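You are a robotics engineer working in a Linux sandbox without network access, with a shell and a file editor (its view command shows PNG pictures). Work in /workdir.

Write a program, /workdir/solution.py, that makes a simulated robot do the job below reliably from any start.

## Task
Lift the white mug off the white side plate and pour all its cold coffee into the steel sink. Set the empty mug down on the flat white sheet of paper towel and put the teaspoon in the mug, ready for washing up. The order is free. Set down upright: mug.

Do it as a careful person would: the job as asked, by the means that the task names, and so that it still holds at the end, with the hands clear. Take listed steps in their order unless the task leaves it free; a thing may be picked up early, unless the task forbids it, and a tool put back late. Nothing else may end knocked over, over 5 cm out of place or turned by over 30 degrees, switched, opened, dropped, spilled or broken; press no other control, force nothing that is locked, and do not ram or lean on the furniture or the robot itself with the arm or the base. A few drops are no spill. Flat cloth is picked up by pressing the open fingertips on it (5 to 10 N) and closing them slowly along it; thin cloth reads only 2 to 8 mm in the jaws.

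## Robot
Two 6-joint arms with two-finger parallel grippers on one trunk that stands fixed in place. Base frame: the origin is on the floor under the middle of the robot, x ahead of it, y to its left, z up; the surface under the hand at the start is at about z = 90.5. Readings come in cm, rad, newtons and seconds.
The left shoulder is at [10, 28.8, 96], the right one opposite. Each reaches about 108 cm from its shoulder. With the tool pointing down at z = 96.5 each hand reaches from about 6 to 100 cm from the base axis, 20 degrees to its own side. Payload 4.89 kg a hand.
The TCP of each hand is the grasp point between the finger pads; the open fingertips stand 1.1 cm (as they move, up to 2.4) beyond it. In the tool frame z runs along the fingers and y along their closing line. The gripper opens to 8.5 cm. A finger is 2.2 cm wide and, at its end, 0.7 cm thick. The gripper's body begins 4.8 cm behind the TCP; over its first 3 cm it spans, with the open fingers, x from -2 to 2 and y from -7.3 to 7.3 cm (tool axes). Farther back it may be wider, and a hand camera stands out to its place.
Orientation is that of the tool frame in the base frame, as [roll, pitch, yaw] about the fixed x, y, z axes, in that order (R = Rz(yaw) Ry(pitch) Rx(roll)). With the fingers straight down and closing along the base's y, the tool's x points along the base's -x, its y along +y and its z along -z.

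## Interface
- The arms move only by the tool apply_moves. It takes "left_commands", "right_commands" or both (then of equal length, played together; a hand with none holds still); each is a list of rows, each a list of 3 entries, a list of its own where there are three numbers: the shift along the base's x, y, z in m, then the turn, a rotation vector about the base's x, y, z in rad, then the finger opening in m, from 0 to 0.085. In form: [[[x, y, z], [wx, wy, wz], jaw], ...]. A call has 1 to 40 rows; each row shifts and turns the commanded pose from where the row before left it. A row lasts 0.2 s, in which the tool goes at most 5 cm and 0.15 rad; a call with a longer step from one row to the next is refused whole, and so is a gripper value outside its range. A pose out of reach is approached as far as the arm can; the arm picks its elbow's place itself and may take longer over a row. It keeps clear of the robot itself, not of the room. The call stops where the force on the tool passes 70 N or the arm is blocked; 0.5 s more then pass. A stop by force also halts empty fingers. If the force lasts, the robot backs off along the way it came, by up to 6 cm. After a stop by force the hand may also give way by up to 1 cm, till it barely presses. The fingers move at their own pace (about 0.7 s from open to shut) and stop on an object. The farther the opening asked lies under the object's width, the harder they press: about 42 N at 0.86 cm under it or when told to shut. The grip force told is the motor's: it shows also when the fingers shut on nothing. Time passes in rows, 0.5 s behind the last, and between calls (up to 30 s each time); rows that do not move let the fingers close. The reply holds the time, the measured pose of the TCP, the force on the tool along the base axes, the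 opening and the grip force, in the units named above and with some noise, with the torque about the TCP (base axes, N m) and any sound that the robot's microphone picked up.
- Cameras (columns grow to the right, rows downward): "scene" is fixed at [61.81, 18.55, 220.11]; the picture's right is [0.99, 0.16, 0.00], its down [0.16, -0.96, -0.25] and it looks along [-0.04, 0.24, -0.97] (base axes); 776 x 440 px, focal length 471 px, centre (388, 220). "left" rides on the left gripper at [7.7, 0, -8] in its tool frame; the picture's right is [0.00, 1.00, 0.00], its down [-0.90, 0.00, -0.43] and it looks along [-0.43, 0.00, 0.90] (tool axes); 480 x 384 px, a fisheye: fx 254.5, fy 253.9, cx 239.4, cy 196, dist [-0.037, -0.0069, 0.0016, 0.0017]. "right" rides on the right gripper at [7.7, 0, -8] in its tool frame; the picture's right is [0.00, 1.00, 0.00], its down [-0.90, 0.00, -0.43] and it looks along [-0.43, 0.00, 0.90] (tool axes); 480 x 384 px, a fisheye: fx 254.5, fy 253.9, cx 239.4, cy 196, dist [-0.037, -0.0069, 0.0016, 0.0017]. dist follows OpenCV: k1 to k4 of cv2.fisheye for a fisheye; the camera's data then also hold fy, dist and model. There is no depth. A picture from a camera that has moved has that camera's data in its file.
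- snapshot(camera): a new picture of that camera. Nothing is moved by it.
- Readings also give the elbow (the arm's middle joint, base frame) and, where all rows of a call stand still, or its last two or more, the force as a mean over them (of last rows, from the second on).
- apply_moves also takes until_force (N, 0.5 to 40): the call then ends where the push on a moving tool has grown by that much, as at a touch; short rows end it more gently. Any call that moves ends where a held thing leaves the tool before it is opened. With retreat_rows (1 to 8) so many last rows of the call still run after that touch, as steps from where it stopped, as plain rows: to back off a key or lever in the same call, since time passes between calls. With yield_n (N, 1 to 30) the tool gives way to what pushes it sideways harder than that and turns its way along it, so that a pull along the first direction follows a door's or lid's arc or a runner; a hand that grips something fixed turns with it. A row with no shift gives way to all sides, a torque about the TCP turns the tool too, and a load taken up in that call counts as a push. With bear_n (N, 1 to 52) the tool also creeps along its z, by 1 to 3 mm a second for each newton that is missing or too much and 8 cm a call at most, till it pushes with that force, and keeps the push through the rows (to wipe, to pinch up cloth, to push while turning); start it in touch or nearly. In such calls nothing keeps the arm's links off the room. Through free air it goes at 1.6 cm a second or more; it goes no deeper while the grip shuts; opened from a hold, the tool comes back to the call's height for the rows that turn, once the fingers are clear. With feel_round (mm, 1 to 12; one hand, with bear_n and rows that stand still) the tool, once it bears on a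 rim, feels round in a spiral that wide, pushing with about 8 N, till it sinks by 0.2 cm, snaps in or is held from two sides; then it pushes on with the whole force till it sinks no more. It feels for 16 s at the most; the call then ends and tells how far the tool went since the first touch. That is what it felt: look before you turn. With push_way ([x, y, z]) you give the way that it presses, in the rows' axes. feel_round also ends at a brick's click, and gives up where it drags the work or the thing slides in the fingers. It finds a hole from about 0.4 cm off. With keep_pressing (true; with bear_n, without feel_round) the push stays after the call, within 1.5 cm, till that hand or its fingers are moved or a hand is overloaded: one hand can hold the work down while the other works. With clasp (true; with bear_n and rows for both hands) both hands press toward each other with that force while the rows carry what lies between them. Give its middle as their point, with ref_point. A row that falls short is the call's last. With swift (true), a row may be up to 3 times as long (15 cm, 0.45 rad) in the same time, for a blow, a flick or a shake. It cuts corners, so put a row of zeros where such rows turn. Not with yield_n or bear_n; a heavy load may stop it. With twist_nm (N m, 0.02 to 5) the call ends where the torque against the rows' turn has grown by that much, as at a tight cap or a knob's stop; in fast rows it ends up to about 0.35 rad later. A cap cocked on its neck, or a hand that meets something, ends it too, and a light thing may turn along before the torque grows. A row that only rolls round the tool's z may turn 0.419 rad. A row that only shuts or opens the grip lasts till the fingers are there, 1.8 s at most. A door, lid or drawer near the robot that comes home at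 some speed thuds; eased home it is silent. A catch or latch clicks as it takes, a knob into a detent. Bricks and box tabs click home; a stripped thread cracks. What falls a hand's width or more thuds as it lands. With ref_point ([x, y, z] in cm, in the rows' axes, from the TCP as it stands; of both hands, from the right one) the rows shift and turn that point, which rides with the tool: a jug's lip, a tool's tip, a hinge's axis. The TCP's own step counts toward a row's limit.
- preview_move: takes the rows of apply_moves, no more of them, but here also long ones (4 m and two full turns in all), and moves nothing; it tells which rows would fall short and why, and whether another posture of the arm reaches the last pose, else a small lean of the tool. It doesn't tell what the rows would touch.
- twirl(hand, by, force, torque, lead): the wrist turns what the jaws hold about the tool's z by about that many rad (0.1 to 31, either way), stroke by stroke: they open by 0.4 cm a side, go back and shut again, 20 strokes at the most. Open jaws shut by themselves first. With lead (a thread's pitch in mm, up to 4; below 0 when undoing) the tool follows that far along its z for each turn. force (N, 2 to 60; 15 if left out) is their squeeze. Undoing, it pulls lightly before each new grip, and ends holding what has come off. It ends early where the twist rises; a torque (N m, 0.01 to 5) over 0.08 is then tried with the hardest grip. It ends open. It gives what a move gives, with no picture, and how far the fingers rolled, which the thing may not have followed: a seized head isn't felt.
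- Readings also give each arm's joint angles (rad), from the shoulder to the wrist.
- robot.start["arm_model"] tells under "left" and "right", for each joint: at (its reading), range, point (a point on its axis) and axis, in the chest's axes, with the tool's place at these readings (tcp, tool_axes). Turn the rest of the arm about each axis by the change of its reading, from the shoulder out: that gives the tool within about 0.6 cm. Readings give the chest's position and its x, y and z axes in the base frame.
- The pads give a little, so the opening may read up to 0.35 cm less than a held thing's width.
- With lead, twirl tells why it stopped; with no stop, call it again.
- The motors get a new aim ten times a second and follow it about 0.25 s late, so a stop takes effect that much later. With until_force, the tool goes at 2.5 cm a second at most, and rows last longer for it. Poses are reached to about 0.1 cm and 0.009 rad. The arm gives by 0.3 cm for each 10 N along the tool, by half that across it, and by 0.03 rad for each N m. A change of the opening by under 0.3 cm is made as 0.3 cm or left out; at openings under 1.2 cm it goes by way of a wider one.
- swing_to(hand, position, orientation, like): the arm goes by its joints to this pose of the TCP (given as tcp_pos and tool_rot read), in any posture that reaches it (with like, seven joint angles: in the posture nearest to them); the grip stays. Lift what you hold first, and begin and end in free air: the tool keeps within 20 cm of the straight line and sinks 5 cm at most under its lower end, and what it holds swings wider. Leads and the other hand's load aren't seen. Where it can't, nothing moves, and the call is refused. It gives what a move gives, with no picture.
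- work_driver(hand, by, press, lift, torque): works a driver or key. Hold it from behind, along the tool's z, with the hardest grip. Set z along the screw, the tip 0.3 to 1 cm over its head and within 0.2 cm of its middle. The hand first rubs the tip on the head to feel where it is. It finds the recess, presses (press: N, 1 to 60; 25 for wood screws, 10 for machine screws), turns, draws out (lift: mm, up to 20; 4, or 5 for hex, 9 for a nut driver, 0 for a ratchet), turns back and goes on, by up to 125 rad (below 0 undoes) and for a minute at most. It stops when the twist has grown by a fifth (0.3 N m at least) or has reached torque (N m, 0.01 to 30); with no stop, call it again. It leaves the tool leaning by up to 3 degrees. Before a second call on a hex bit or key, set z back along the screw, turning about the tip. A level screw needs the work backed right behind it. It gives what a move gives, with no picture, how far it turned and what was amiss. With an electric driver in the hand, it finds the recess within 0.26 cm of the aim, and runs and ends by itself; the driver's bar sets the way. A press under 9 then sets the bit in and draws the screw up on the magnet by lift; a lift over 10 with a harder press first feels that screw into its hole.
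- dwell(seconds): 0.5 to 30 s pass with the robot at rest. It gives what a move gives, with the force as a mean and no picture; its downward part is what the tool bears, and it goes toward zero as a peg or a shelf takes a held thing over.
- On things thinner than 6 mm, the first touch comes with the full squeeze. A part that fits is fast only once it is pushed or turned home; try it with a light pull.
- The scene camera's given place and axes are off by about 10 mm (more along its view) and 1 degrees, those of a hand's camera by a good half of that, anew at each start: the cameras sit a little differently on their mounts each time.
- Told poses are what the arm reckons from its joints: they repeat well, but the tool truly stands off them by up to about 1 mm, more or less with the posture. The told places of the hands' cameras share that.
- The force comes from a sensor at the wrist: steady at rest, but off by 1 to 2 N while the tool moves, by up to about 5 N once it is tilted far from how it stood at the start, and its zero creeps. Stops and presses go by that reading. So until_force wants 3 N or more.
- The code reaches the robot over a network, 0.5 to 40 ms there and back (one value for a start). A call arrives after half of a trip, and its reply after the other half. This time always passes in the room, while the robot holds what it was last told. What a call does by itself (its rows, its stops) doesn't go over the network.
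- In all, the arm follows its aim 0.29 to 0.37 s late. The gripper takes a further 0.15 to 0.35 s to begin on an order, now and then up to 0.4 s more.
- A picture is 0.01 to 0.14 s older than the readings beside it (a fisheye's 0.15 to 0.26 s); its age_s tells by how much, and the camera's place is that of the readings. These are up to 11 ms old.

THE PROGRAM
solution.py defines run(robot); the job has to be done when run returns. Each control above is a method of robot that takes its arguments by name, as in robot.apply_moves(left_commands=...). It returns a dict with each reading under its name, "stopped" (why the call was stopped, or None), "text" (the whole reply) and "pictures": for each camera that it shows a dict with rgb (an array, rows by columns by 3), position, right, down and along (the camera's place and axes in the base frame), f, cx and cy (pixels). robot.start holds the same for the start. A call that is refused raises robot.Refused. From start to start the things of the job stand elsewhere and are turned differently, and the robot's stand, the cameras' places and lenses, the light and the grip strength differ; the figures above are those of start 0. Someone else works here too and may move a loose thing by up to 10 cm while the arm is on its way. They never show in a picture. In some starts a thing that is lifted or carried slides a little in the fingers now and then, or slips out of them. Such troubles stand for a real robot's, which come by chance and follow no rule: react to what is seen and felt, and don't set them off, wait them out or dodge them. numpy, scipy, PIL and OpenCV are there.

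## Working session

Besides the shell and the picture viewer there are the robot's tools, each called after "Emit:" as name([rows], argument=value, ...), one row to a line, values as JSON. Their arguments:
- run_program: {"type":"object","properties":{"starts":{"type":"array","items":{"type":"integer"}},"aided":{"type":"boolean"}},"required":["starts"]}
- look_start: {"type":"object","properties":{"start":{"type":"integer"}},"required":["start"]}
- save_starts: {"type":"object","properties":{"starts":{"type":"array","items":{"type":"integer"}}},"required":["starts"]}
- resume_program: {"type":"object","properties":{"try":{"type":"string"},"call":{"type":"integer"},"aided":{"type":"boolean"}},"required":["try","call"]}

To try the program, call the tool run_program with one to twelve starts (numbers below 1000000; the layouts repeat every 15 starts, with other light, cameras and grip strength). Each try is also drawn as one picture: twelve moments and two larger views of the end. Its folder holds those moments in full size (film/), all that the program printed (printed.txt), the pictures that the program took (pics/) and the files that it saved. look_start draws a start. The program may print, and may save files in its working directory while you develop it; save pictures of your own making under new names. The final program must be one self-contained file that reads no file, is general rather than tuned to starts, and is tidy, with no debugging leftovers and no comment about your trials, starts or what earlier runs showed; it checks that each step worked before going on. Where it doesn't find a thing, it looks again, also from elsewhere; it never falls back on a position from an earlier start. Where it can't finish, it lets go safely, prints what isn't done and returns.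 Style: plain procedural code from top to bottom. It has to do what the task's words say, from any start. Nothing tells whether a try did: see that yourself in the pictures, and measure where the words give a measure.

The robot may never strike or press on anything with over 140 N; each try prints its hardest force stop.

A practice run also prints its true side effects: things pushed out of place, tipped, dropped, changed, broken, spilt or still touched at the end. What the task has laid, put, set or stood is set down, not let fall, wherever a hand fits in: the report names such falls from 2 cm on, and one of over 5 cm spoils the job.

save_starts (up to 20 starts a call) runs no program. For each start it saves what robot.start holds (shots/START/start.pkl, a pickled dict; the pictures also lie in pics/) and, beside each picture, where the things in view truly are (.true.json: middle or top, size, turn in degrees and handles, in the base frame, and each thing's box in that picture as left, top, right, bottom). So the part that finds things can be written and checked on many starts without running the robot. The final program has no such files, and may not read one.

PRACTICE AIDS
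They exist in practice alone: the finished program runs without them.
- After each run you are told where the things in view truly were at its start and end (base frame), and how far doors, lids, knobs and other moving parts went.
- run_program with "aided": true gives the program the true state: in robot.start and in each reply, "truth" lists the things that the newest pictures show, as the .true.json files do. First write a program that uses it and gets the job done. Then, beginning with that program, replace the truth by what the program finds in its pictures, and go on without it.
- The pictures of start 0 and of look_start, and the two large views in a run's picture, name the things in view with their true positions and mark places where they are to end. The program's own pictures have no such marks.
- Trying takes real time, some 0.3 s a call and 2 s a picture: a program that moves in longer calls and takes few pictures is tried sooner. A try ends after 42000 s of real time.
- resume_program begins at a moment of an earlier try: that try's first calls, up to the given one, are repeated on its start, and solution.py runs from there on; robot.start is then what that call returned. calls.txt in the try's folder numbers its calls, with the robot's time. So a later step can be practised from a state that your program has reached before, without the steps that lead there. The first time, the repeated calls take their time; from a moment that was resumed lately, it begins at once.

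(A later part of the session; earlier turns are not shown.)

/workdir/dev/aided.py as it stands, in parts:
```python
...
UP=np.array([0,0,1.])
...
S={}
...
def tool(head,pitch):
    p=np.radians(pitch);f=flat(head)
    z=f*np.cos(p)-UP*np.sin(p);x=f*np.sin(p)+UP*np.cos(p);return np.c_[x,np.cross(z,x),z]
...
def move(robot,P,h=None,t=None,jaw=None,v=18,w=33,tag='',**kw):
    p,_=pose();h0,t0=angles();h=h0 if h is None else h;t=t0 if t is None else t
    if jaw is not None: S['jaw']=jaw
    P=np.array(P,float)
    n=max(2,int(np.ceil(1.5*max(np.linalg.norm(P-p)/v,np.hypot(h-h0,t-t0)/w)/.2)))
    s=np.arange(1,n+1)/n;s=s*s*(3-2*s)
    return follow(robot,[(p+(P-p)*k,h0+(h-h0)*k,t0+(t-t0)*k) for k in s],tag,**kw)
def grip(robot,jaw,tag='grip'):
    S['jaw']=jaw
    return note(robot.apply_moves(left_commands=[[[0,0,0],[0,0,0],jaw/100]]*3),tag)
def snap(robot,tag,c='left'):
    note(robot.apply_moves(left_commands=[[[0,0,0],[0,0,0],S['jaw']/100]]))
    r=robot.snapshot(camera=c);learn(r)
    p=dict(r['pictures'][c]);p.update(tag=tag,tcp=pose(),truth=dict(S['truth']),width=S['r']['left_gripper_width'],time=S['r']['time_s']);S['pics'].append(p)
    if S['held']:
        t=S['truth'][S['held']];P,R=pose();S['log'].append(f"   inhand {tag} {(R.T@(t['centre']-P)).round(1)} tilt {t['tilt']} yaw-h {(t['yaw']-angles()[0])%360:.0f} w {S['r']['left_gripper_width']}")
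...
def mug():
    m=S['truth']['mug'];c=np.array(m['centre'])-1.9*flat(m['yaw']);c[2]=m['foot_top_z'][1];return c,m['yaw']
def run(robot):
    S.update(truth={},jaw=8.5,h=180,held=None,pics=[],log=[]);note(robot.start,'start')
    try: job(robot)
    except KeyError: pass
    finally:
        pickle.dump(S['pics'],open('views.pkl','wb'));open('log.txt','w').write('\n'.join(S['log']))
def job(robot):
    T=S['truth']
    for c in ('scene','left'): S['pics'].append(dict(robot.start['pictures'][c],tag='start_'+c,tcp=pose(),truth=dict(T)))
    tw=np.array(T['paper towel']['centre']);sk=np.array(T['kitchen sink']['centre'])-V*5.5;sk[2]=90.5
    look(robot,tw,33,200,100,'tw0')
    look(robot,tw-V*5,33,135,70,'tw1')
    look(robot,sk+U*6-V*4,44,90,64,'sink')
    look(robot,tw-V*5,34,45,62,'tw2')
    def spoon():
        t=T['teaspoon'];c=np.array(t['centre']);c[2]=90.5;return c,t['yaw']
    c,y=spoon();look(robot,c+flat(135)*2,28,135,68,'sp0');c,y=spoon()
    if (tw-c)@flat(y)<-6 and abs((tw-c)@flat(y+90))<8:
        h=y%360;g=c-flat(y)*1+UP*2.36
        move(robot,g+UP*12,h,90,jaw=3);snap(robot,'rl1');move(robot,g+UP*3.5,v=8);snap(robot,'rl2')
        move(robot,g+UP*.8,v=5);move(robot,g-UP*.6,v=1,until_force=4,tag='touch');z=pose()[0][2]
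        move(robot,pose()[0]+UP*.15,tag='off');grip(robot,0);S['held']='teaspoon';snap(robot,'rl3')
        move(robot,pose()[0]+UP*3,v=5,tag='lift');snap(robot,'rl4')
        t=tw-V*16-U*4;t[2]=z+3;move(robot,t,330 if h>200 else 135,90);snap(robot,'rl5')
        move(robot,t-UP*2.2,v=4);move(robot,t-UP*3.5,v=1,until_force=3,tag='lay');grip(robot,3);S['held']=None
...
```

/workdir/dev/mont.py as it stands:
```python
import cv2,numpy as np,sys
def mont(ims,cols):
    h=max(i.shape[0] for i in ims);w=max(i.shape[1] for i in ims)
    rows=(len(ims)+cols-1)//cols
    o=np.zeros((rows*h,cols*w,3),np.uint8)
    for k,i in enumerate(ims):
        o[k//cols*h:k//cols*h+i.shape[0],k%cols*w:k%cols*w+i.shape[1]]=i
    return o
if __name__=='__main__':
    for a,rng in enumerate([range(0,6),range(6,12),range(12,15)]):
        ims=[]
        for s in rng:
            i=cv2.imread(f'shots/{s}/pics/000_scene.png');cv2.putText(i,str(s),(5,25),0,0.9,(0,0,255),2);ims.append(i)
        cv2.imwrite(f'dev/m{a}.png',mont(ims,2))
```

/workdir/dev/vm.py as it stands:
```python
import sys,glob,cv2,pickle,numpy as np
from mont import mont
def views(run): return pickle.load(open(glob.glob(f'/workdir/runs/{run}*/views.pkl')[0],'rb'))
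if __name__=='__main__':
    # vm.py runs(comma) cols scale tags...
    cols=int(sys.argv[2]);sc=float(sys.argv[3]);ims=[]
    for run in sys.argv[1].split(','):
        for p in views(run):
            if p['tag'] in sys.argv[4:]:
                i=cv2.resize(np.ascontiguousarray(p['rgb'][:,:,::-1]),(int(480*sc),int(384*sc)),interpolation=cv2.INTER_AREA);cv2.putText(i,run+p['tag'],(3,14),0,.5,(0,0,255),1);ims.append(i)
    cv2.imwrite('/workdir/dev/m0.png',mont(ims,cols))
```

```bash
cd /workdir
cut -c1-110 runs/008_start1/log.txt | head -24; cd dev; python3 vm.py 008_start1/ 4 .7 mug3 held0 held1 held2 held3 tilt75 tilt120 back70; for r in ../runs/008*; do echo $r $(grep -E "inhand (held0|held1|held2|held3|tw4|sp4|ins0 |rl3|rl5)" $r/log.txt | awk '{$1="";print}' | sed 's/yaw-h [0-9]* //; s/tilt /t/; s/  */ /g'); done | cut -c9-330
```

```text
start 0.0 [22.11, 31.96, 128.24] F [0.0, 0.0, 0.0] w 8.52 0.1 [-12, -40, 92, 52, 90, -12] 
in 40.5 [86.82, 20.41, 99.08] F [-1.0, -0.8, -2.0] w 8.52 0.0 [16, 45, 67, 137, 128, -128] 
grip 43.6 [86.82, 20.39, 99.11] F [-0.8, -1.1, -2.2] w 7.72 27.8 [16, 45, 67, 137, 128, -128] 
   inhand held0 [-3.1 -0.1  0.8] tilt 0 yaw-h 180 w 7.72
lift 46.4 [87.01, 20.45, 101.96] F [-0.8, -0.3, -0.3] w 7.8 27.6 [16, 44, 64, 133, 128, -128] 
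   inhand held1 [-4.9 -0.1  2.9] tilt 0 yaw-h 180 w 7.8
carry 51.7 [70.65, 38.83, 101.92] F [1.3, -2.1, 1.7] w 7.8 27.7 [6, 29, 79, 98, 134, -75] 
   inhand held2 [-4.9  0.   2.9] tilt 1 yaw-h 180 w 7.8
sink 59.9 [48.07, 69.29, 101.81] F [-0.9, 0.6, -0.7] w 7.8 28.1 [-31, 16, 94, 87, 129, -56] 
   inhand held3 [-4.9 -0.1  3.5] tilt 6 yaw-h 180 w 7.8
tilt 68.4 [47.6, 69.58, 95.75] F [0.4, -1.1, 0.6] w 7.8 27.4 [-64, 2, 120, 118, 61, -98] 
   inhand tilt75 [-2.2  0.1  6.3] tilt 29 yaw-h 180 w 7.8
tilt 76.0 [44.63, 71.44, 97.38] F [0.1, -2.5, 1.0] w 7.8 27.9 [-83, 13, 118, 71, 29, -152] 
dw 78.5 [44.64, 71.42, 97.37] F [0.0, -2.2, 1.1] w 7.8 28.2 [-83, 13, 118, 71, 29, -152] 
   inhand tilt120 [5.7 0.2 2.9] tilt 20 yaw-h 180 w 7.8
back 82.2 [47.81, 69.49, 95.4] F [0.1, -0.5, 0.3] w 7.8 27.5 [-61, 2, 120, 120, 65, -95] 
   inhand back70 [2.1 0.  6.6] tilt 17 yaw-h 180 w 7.8
back 86.4 [47.96, 69.24, 101.98] F [-0.9, 0.5, -0.3] w 6.68 0.1 [-31, 16, 95, 87, 129, -55] stopped in row 14 
   inhand lost [-16.6  -5.4  19.2] tilt 89 yaw-h 232 w 0.0
   inhand losts [-16.6  -5.5  19.3] tilt 89 yaw-h 232 w 0.0
008_start1 held0 [-3.1 -0.1 0.8] t0 w 7.72 held1 [-4.9 -0.1 2.9] t0 w 7.8 held2 [-4.9 0. 2.9] t1 w 7.8 held3 [-4.9 -0.1 3.5] t6 w 7.8
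008_start10 rl3 [1. 0.1 1.9] t9 w 0.7 rl5 [0.9 0.1 1.8] t10 w 0.7 held0 [-3.2 -0. 0.6] t0 w 7.71 held1 [-3.2 -0. 0.7] t0 w 7.71 held2 [-3.2 -0. 0.6] t0 w 7.71 held3 [-3.1 -0.1 0.7] t1 w 7.71 tw4 [-3.2 -0.1 0.7] t0 w 7.71 sp4 [1.4 0.2 3.1] t14 w 0.77 ins0 [1.4 0.1 3.1] t71 w 0.77
008_start11 held0 [-3.1 -0. 0.7] t0 w 7.73 held1 [-3.2 -0. 0.7] t0 w 7.73 held2 [-3.1 -0. 0.7] t0 w 7.73 held3 [-3.2 -0. 0.7] t0 w 7.73 tw4 [-3.1 0. 0.7] t0 w 7.73 sp4 [ 1.5 -0. 3.2] t0 w 0.76 ins0 [ 1.5 -0. 3.3] t70 w 0.76
008_start12 held0 [-3.1 0. 0.6] t0 w 7.73 held1 [-3.1 0. 0.7] t0 w 7.73 held2 [-3.1 0. 0.6] t0 w 7.73 held3 [-3.2 0. 0.6] t0 w 7.73 tw4 [-3.1 -0. 0.7] t0 w 7.73 sp4 [ 1.4 -0. 3.1] t0 w 0.78 ins0 [1.4 0.1 3.1] t70 w 0.78
008_start13 held0 [-3.1 0. 0.6] t0 w 7.71 held1 [-3.1 -0. 0.6] t0 w 7.71 held2 [-3.2 -0. 0.6] t0 w 7.71 held3 [-3.2 0. 0.7] t0 w 7.71 tw4 [-3.2 0. 0.6] t0 w 7.71 sp4 [ 1.5 -0. 3.1] t0 w 0.75 ins0 [1.5 0. 3.2] t70 w 0.75
008_start14 held0 [-3.1 -0. 0.7] t0 w 7.72 held1 [-3.2 0. 0.7] t0 w 7.72 held2 [-3.2 0. 0.7] t0 w 7.72 held3 [-3.2 0. 0.7] t0 w 7.72 tw4 [-3.2 -0. 0.7] t0 w 7.72 sp4 [1.5 0. 3.1] t0 w 0.76 ins0 [ 1.4 -0. 3.1] t70 w 0.76
008_start3 rl3 [1. 0. 1.8] t3 w 0.73 rl5 [0.9 0. 1.8] t2 w 0.73 held0 [-3.1 -0. 0.6] t0 w 7.73 held1 [-3.1 -0. 0.6] t0 w 7.73 held2 [-3.1 0. 0.6] t0 w 7.73 held3 [-3.1 -0.1 0.6] t0 w 7.73 tw4 [-3.1 -0. 0.6] t0 w 7.73 sp4 [1.4 0. 3.2] t1 w 0.77 ins0 [ 1.4 -0. 3.1] t70 w 0.77
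008_start5 held0 [-3. -0.1 0.7] t0 w 7.71 held1 [-3.1 -0.2 0.8] t0 w 7.71 held2 [-3. -0. 0.8] t0 w 7.71 held3 [-3.8 0. 1.6] t2 w 7.71 tw4 [-4.4 0. 2.7] t8 w 7.76 sp4 [ 1.5 -0.1 3.2] t0 w 0.77 ins0 [1.5 0.1 3.1] t70 w 0.77
008_start6 held0 [-3.1 -0.1 0.7] t0 w 7.72 held1 [-3.2 -0. 0.7] t0 w 7.72 held2 [-3.2 -0. 0.7] t0 w 7.72 held3 [-3.2 -0. 0.7] t0 w 7.72 tw4 [-3.2 -0. 0.7] t0 w 7.72 sp4 [ 1.4 -0.1 3.2] t1 w 0.74 ins0 [1.4 0. 3.2] t70 w 0.74
008_start7 held0 [-3.1 0. 0.7] t0 w 7.72 held1 [-3.2 0. 0.7] t0 w 7.72 held2 [-3.1 -0. 0.7] t0 w 7.72 held3 [-3.1 -0.1 0.7] t0 w 7.72 tw4 [-3.1 0. 0.7] t0 w 7.72 sp4 [ 1.5 -0. 3.2] t1 w 0.76 ins0 [ 1.6 -0. 3.2] t70 w 0.76Traceback (most recent call last):
  File "/workdir/dev/vm.py", line 8, in <module>
    for p in views(run):
             ~~~~~^^^^^
  File "/workdir/dev/vm.py", line 3, in views
    def views(run): return pickle.load(open(glob.glob(f'/workdir/runs/{run}*/views.pkl')[0],'rb'))
                                            ~~~~~~~~~~~~~~~~~~~~~~~~~~~~~~~~~~~~~~~~~~~~^^^
IndexError: list index out of range
```

View /workdir/dev/m0.png

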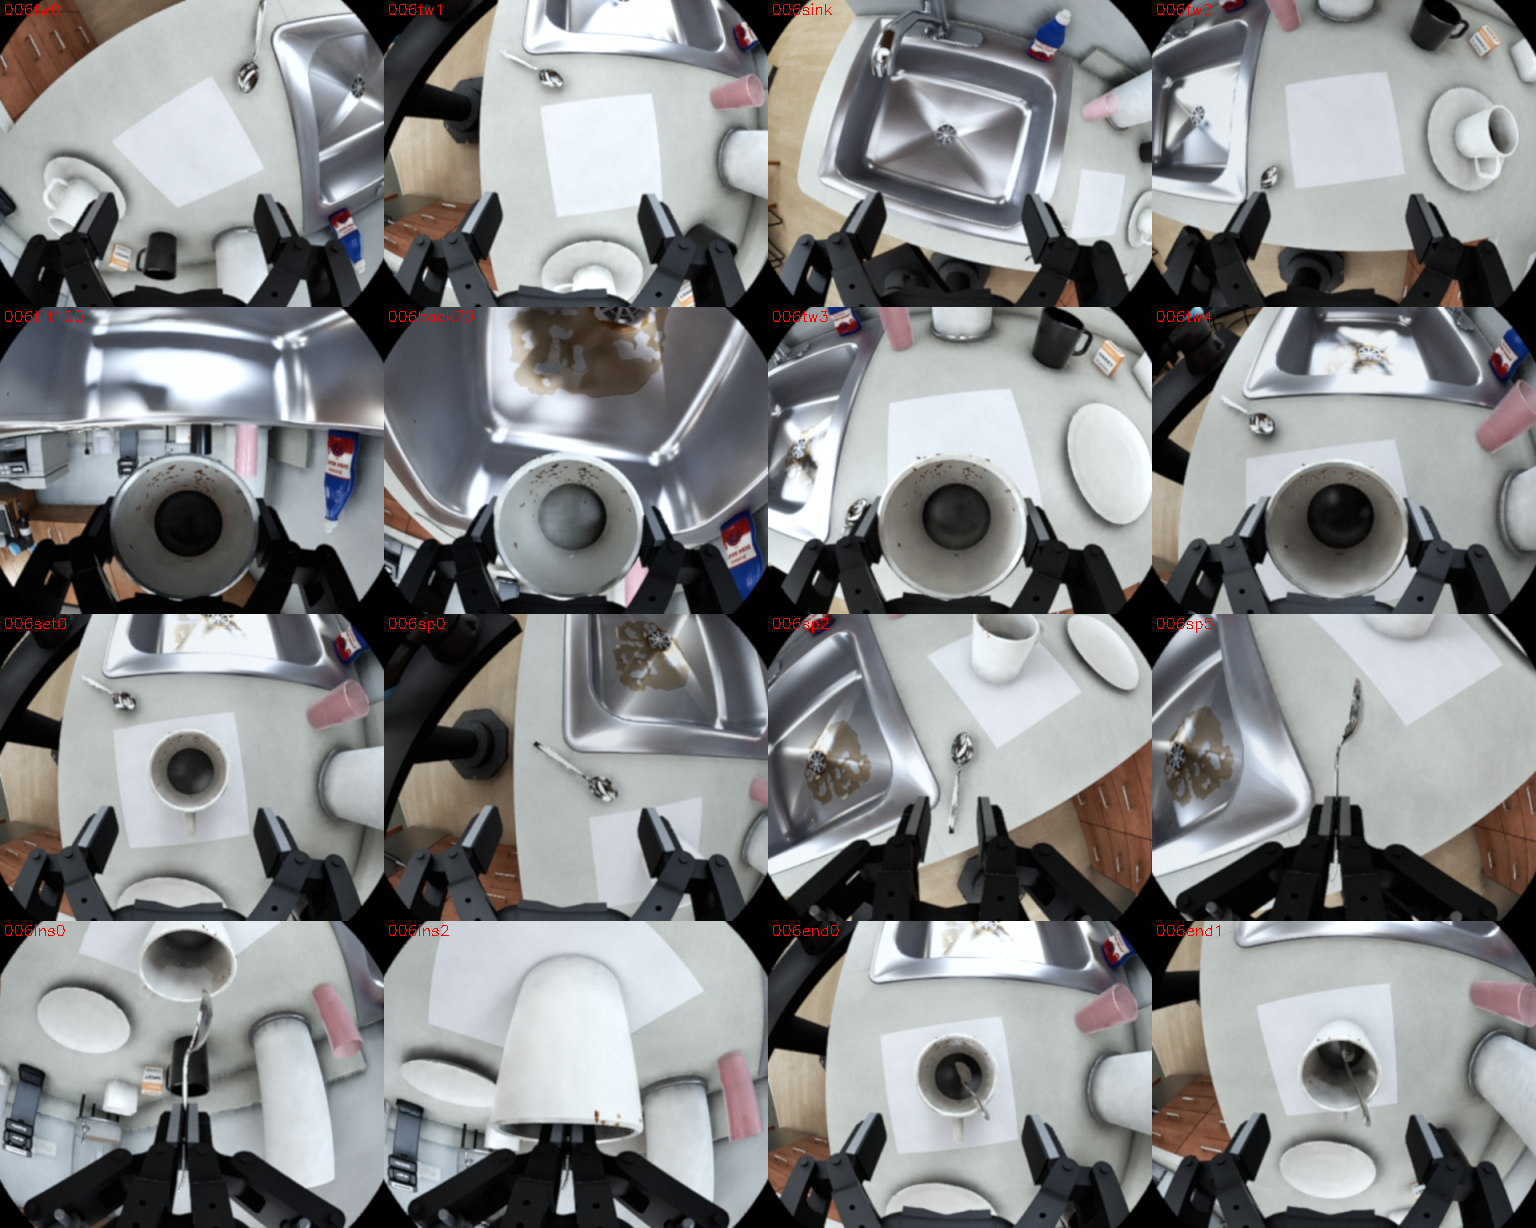

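```bash
cd /workdir/dev; sed -i "s#def views(run):.*#def views(run): return pickle.load(open((glob.glob(f'/workdir/runs/{run}/views.pkl') or glob.glob(f'/workdir/runs/{run}*/views.pkl'))[0],'rb'))#" vm.py; python3 vm.py 008_start1,008_start5 4 .6 held0 held1 held3 tw4 tilt75; sed -n 26,38p ../runs/008_start1/calls.txt | paste - - - -; cd ..; python3 - <<'E'
s=open('dev/aided.py').read()
s=s[:s.index('def job(')].replace("h=180,held","h=45,held")+'''def job(robot):
    S['jaw']=0;grip(robot,8.5);snap(robot,'a');m,y=mug();h=45;g=m-UP*2.7-tool(h,45)[:,2]*.25
    for k in range(2):
        move(robot,g,v=3,until_force=8,tag='in');grip(robot,0);S['held']='mug';snap(robot,'held0')
        move(robot,g+UP*4,v=4,tag='lift');snap(robot,'held1')
        for j in range(3):
            move(robot,g+UP*4-U*10*((j+1)%2),v=8);snap(robot,'held2')
        move(robot,g+UP*4,v=8);move(robot,g-UP*1,v=2,until_force=4,tag='down');grip(robot,8.5)
    print('\\n'.join(l[:90] for l in S['log']))
'''
open('solution.py','w').write(s)
E
```

```text
26 40.5 s apply_moves	27 41.3 s apply_moves	28 41.3 s snapshot	29 43.6 s apply_moves
30 44.5 s apply_moves	31 44.5 s snapshot	32 46.4 s apply_moves	33 47.2 s apply_moves
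34 47.2 s snapshot	35 51.7 s apply_moves	36 52.5 s apply_moves	37 52.6 s snapshot
38 59.9 s apply_moves			
```

View /workdir/dev/m0.png

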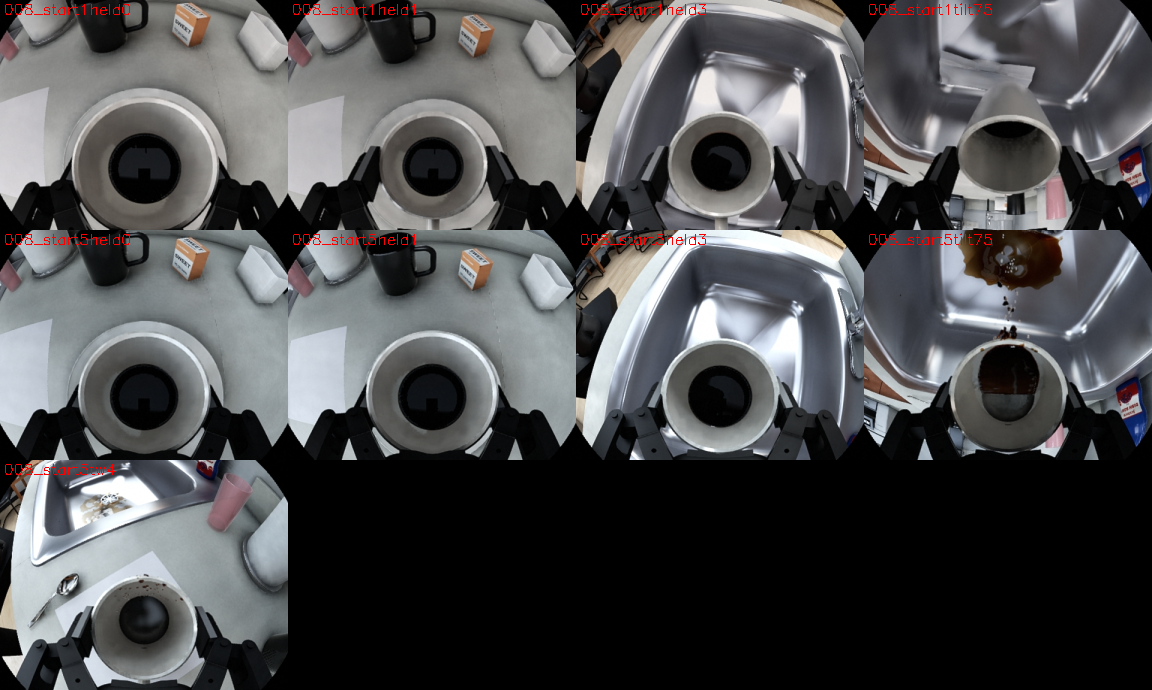

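```bash
cd /workdir; ls; ls dev runs; cat solution.py
```

```text
dev
pics
runs
shots
solution.py
start0
dev:
aided.py
cam.py
explore_lib.py
geo.py
kin.py
m0.png
m1.png
m2.png
mont.py
pm.py
vm.py

runs:
002_start0
003_start0
004_start0
005_start0
006_start0
007_start2
007_start4
007_start8
007_start9
008_start1
008_start10
008_start11
008_start12
008_start13
008_start14
008_start3
008_start5
008_start6
008_start7
import json,pickle
import numpy as np, cv2
from scipy.spatial.transform import Rotation as Rot
UP=np.array([0,0,1.])
U=np.array([1,-1,0])/2**.5;V=np.array([1,1,0])/2**.5
S={}
def flat(h): return np.array([np.cos(np.radians(h)),np.sin(np.radians(h)),0])
def tool(head,pitch):
    p=np.radians(pitch);f=flat(head)
    z=f*np.cos(p)-UP*np.sin(p);x=f*np.sin(p)+UP*np.cos(p);return np.c_[x,np.cross(z,x),z]
def pose():
    r=S['r'];return np.array(r['left_tcp_pos'],float),Rot.from_euler('xyz',r['left_tool_rot']).as_matrix()
def angles():
    R=pose()[1];f=np.cross(UP,R[:,1])
    h=np.degrees(np.arctan2(f[1],f[0]));h+=360*round((S['h']-h)/360)
    return h,np.degrees(np.arctan2(-R[2,2],R[2,0]))%360
def learn(r):
    for t in r.get('truth',[]) or []:
        n=t['name']
        if n=='mug' and abs(t['yaw']+45)<1.5 and np.array(t['centre'])@V>95: continue
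        o=S['truth'].get(n)
        if o and n in('paper towel','teaspoon','side plate','mug') and S['held']!=n and np.linalg.norm(np.subtract(o['centre'],t['centre']))>.45: print('   MOVED',n,o['centre'],o.get('yaw'),'->',t['centre'],t.get('yaw'))
        S['truth'][n]=t
def note(r,tag=''):
    S['r']=r;learn(r)
    extra=[l[:100] for l in r['text'].split('\n') if not l.startswith(('left_','right_','time_s','chest','stopped','left joints allow'))]
    if tag or r['stopped'] or extra: S['log'].append(' '.join(map(str,[tag,r['time_s'],r['left_tcp_pos'],'F',r['left_contact_force'],'w',r['left_gripper_width'],r['left_grasp_force'],np.degrees(r['left_joint angles'])[[0,1,3,4,5,6]].round().astype(int).tolist(),(r['stopped'] or '')[:70],*extra])))
    if (r['stopped'] and 'as much as was asked' not in r['stopped']) or extra: print(S['log'][-1])
    return r
def follow(robot,poses,tag='',**kw):
    p,R=pose();rows=[]
    for P,h,t in poses:
        Q=tool(h,t);rows.append([((P-p)/100).tolist(),Rot.from_matrix(Q@R.T).as_rotvec().tolist(),S['jaw']/100]);p,R=P,Q
    for i in range(0,len(rows),40):
        r=note(robot.apply_moves(left_commands=rows[i:i+40],**kw),tag);S['h']=poses[min(i+39,len(rows)-1)][1]
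        if r['stopped'] and 'left the tool' in r['stopped']:
            note(robot.dwell(seconds=1));snap(robot,'lost');snap(robot,'losts','scene');print('LOST',tag,S['truth'][S['held']]);raise KeyError
        if r['stopped']: break
    return r
def move(robot,P,h=None,t=None,jaw=None,v=18,w=33,tag='',**kw):
    p,_=pose();h0,t0=angles();h=h0 if h is None else h;t=t0 if t is None else t
    if jaw is not None: S['jaw']=jaw
    P=np.array(P,float)
    n=max(2,int(np.ceil(1.5*max(np.linalg.norm(P-p)/v,np.hypot(h-h0,t-t0)/w)/.2)))
    s=np.arange(1,n+1)/n;s=s*s*(3-2*s)
    return follow(robot,[(p+(P-p)*k,h0+(h-h0)*k,t0+(t-t0)*k) for k in s],tag,**kw)
def grip(robot,jaw,tag='grip'):
    S['jaw']=jaw
    return note(robot.apply_moves(left_commands=[[[0,0,0],[0,0,0],jaw/100]]*3),tag)
def snap(robot,tag,c='left'):
    note(robot.apply_moves(left_commands=[[[0,0,0],[0,0,0],S['jaw']/100]]))
    r=robot.snapshot(camera=c);learn(r)
    p=dict(r['pictures'][c]);p.update(tag=tag,tcp=pose(),truth=dict(S['truth']),width=S['r']['left_gripper_width'],time=S['r']['time_s']);S['pics'].append(p)
    if S['held']:
        t=S['truth'][S['held']];P,R=pose();S['log'].append(f"   inhand {tag} {(R.T@(t['centre']-P)).round(1)} tilt {t['tilt']} yaw-h {(t['yaw']-angles()[0])%360:.0f} w {S['r']['left_gripper_width']}")
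def look(robot,target,dist,h,t,tag):
    R=tool(h,t);move(robot,target-R@(np.array([7.7,0,-8])+dist*np.array([-.43,0,.903])),h,t);snap(robot,tag)
def mug():
    m=S['truth']['mug'];c=np.array(m['centre'])-1.9*flat(m['yaw']);c[2]=m['foot_top_z'][1];return c,m['yaw']
def run(robot):
    S.update(truth={},jaw=8.5,h=45,held=None,pics=[],log=[]);note(robot.start,'start')
    try: job(robot)
    except KeyError: pass
    finally:
        pickle.dump(S['pics'],open('views.pkl','wb'));open('log.txt','w').write('\n'.join(S['log']))
def job(robot):
    S['jaw']=0;grip(robot,8.5);snap(robot,'a');m,y=mug();h=45;g=m-UP*2.7-tool(h,45)[:,2]*.25
    for k in range(2):
        move(robot,g,v=3,until_force=8,tag='in');grip(robot,0);S['held']='mug';snap(robot,'held0')
        move(robot,g+UP*4,v=4,tag='lift');snap(robot,'held1')
        for j in range(3):
            move(robot,g+UP*4-U*10*((j+1)%2),v=8);snap(robot,'held2')
        move(robot,g+UP*4,v=8);move(robot,g-UP*1,v=2,until_force=4,tag='down');grip(robot,8.5)
    print('\n'.join(l[:90] for l in S['log']))
```

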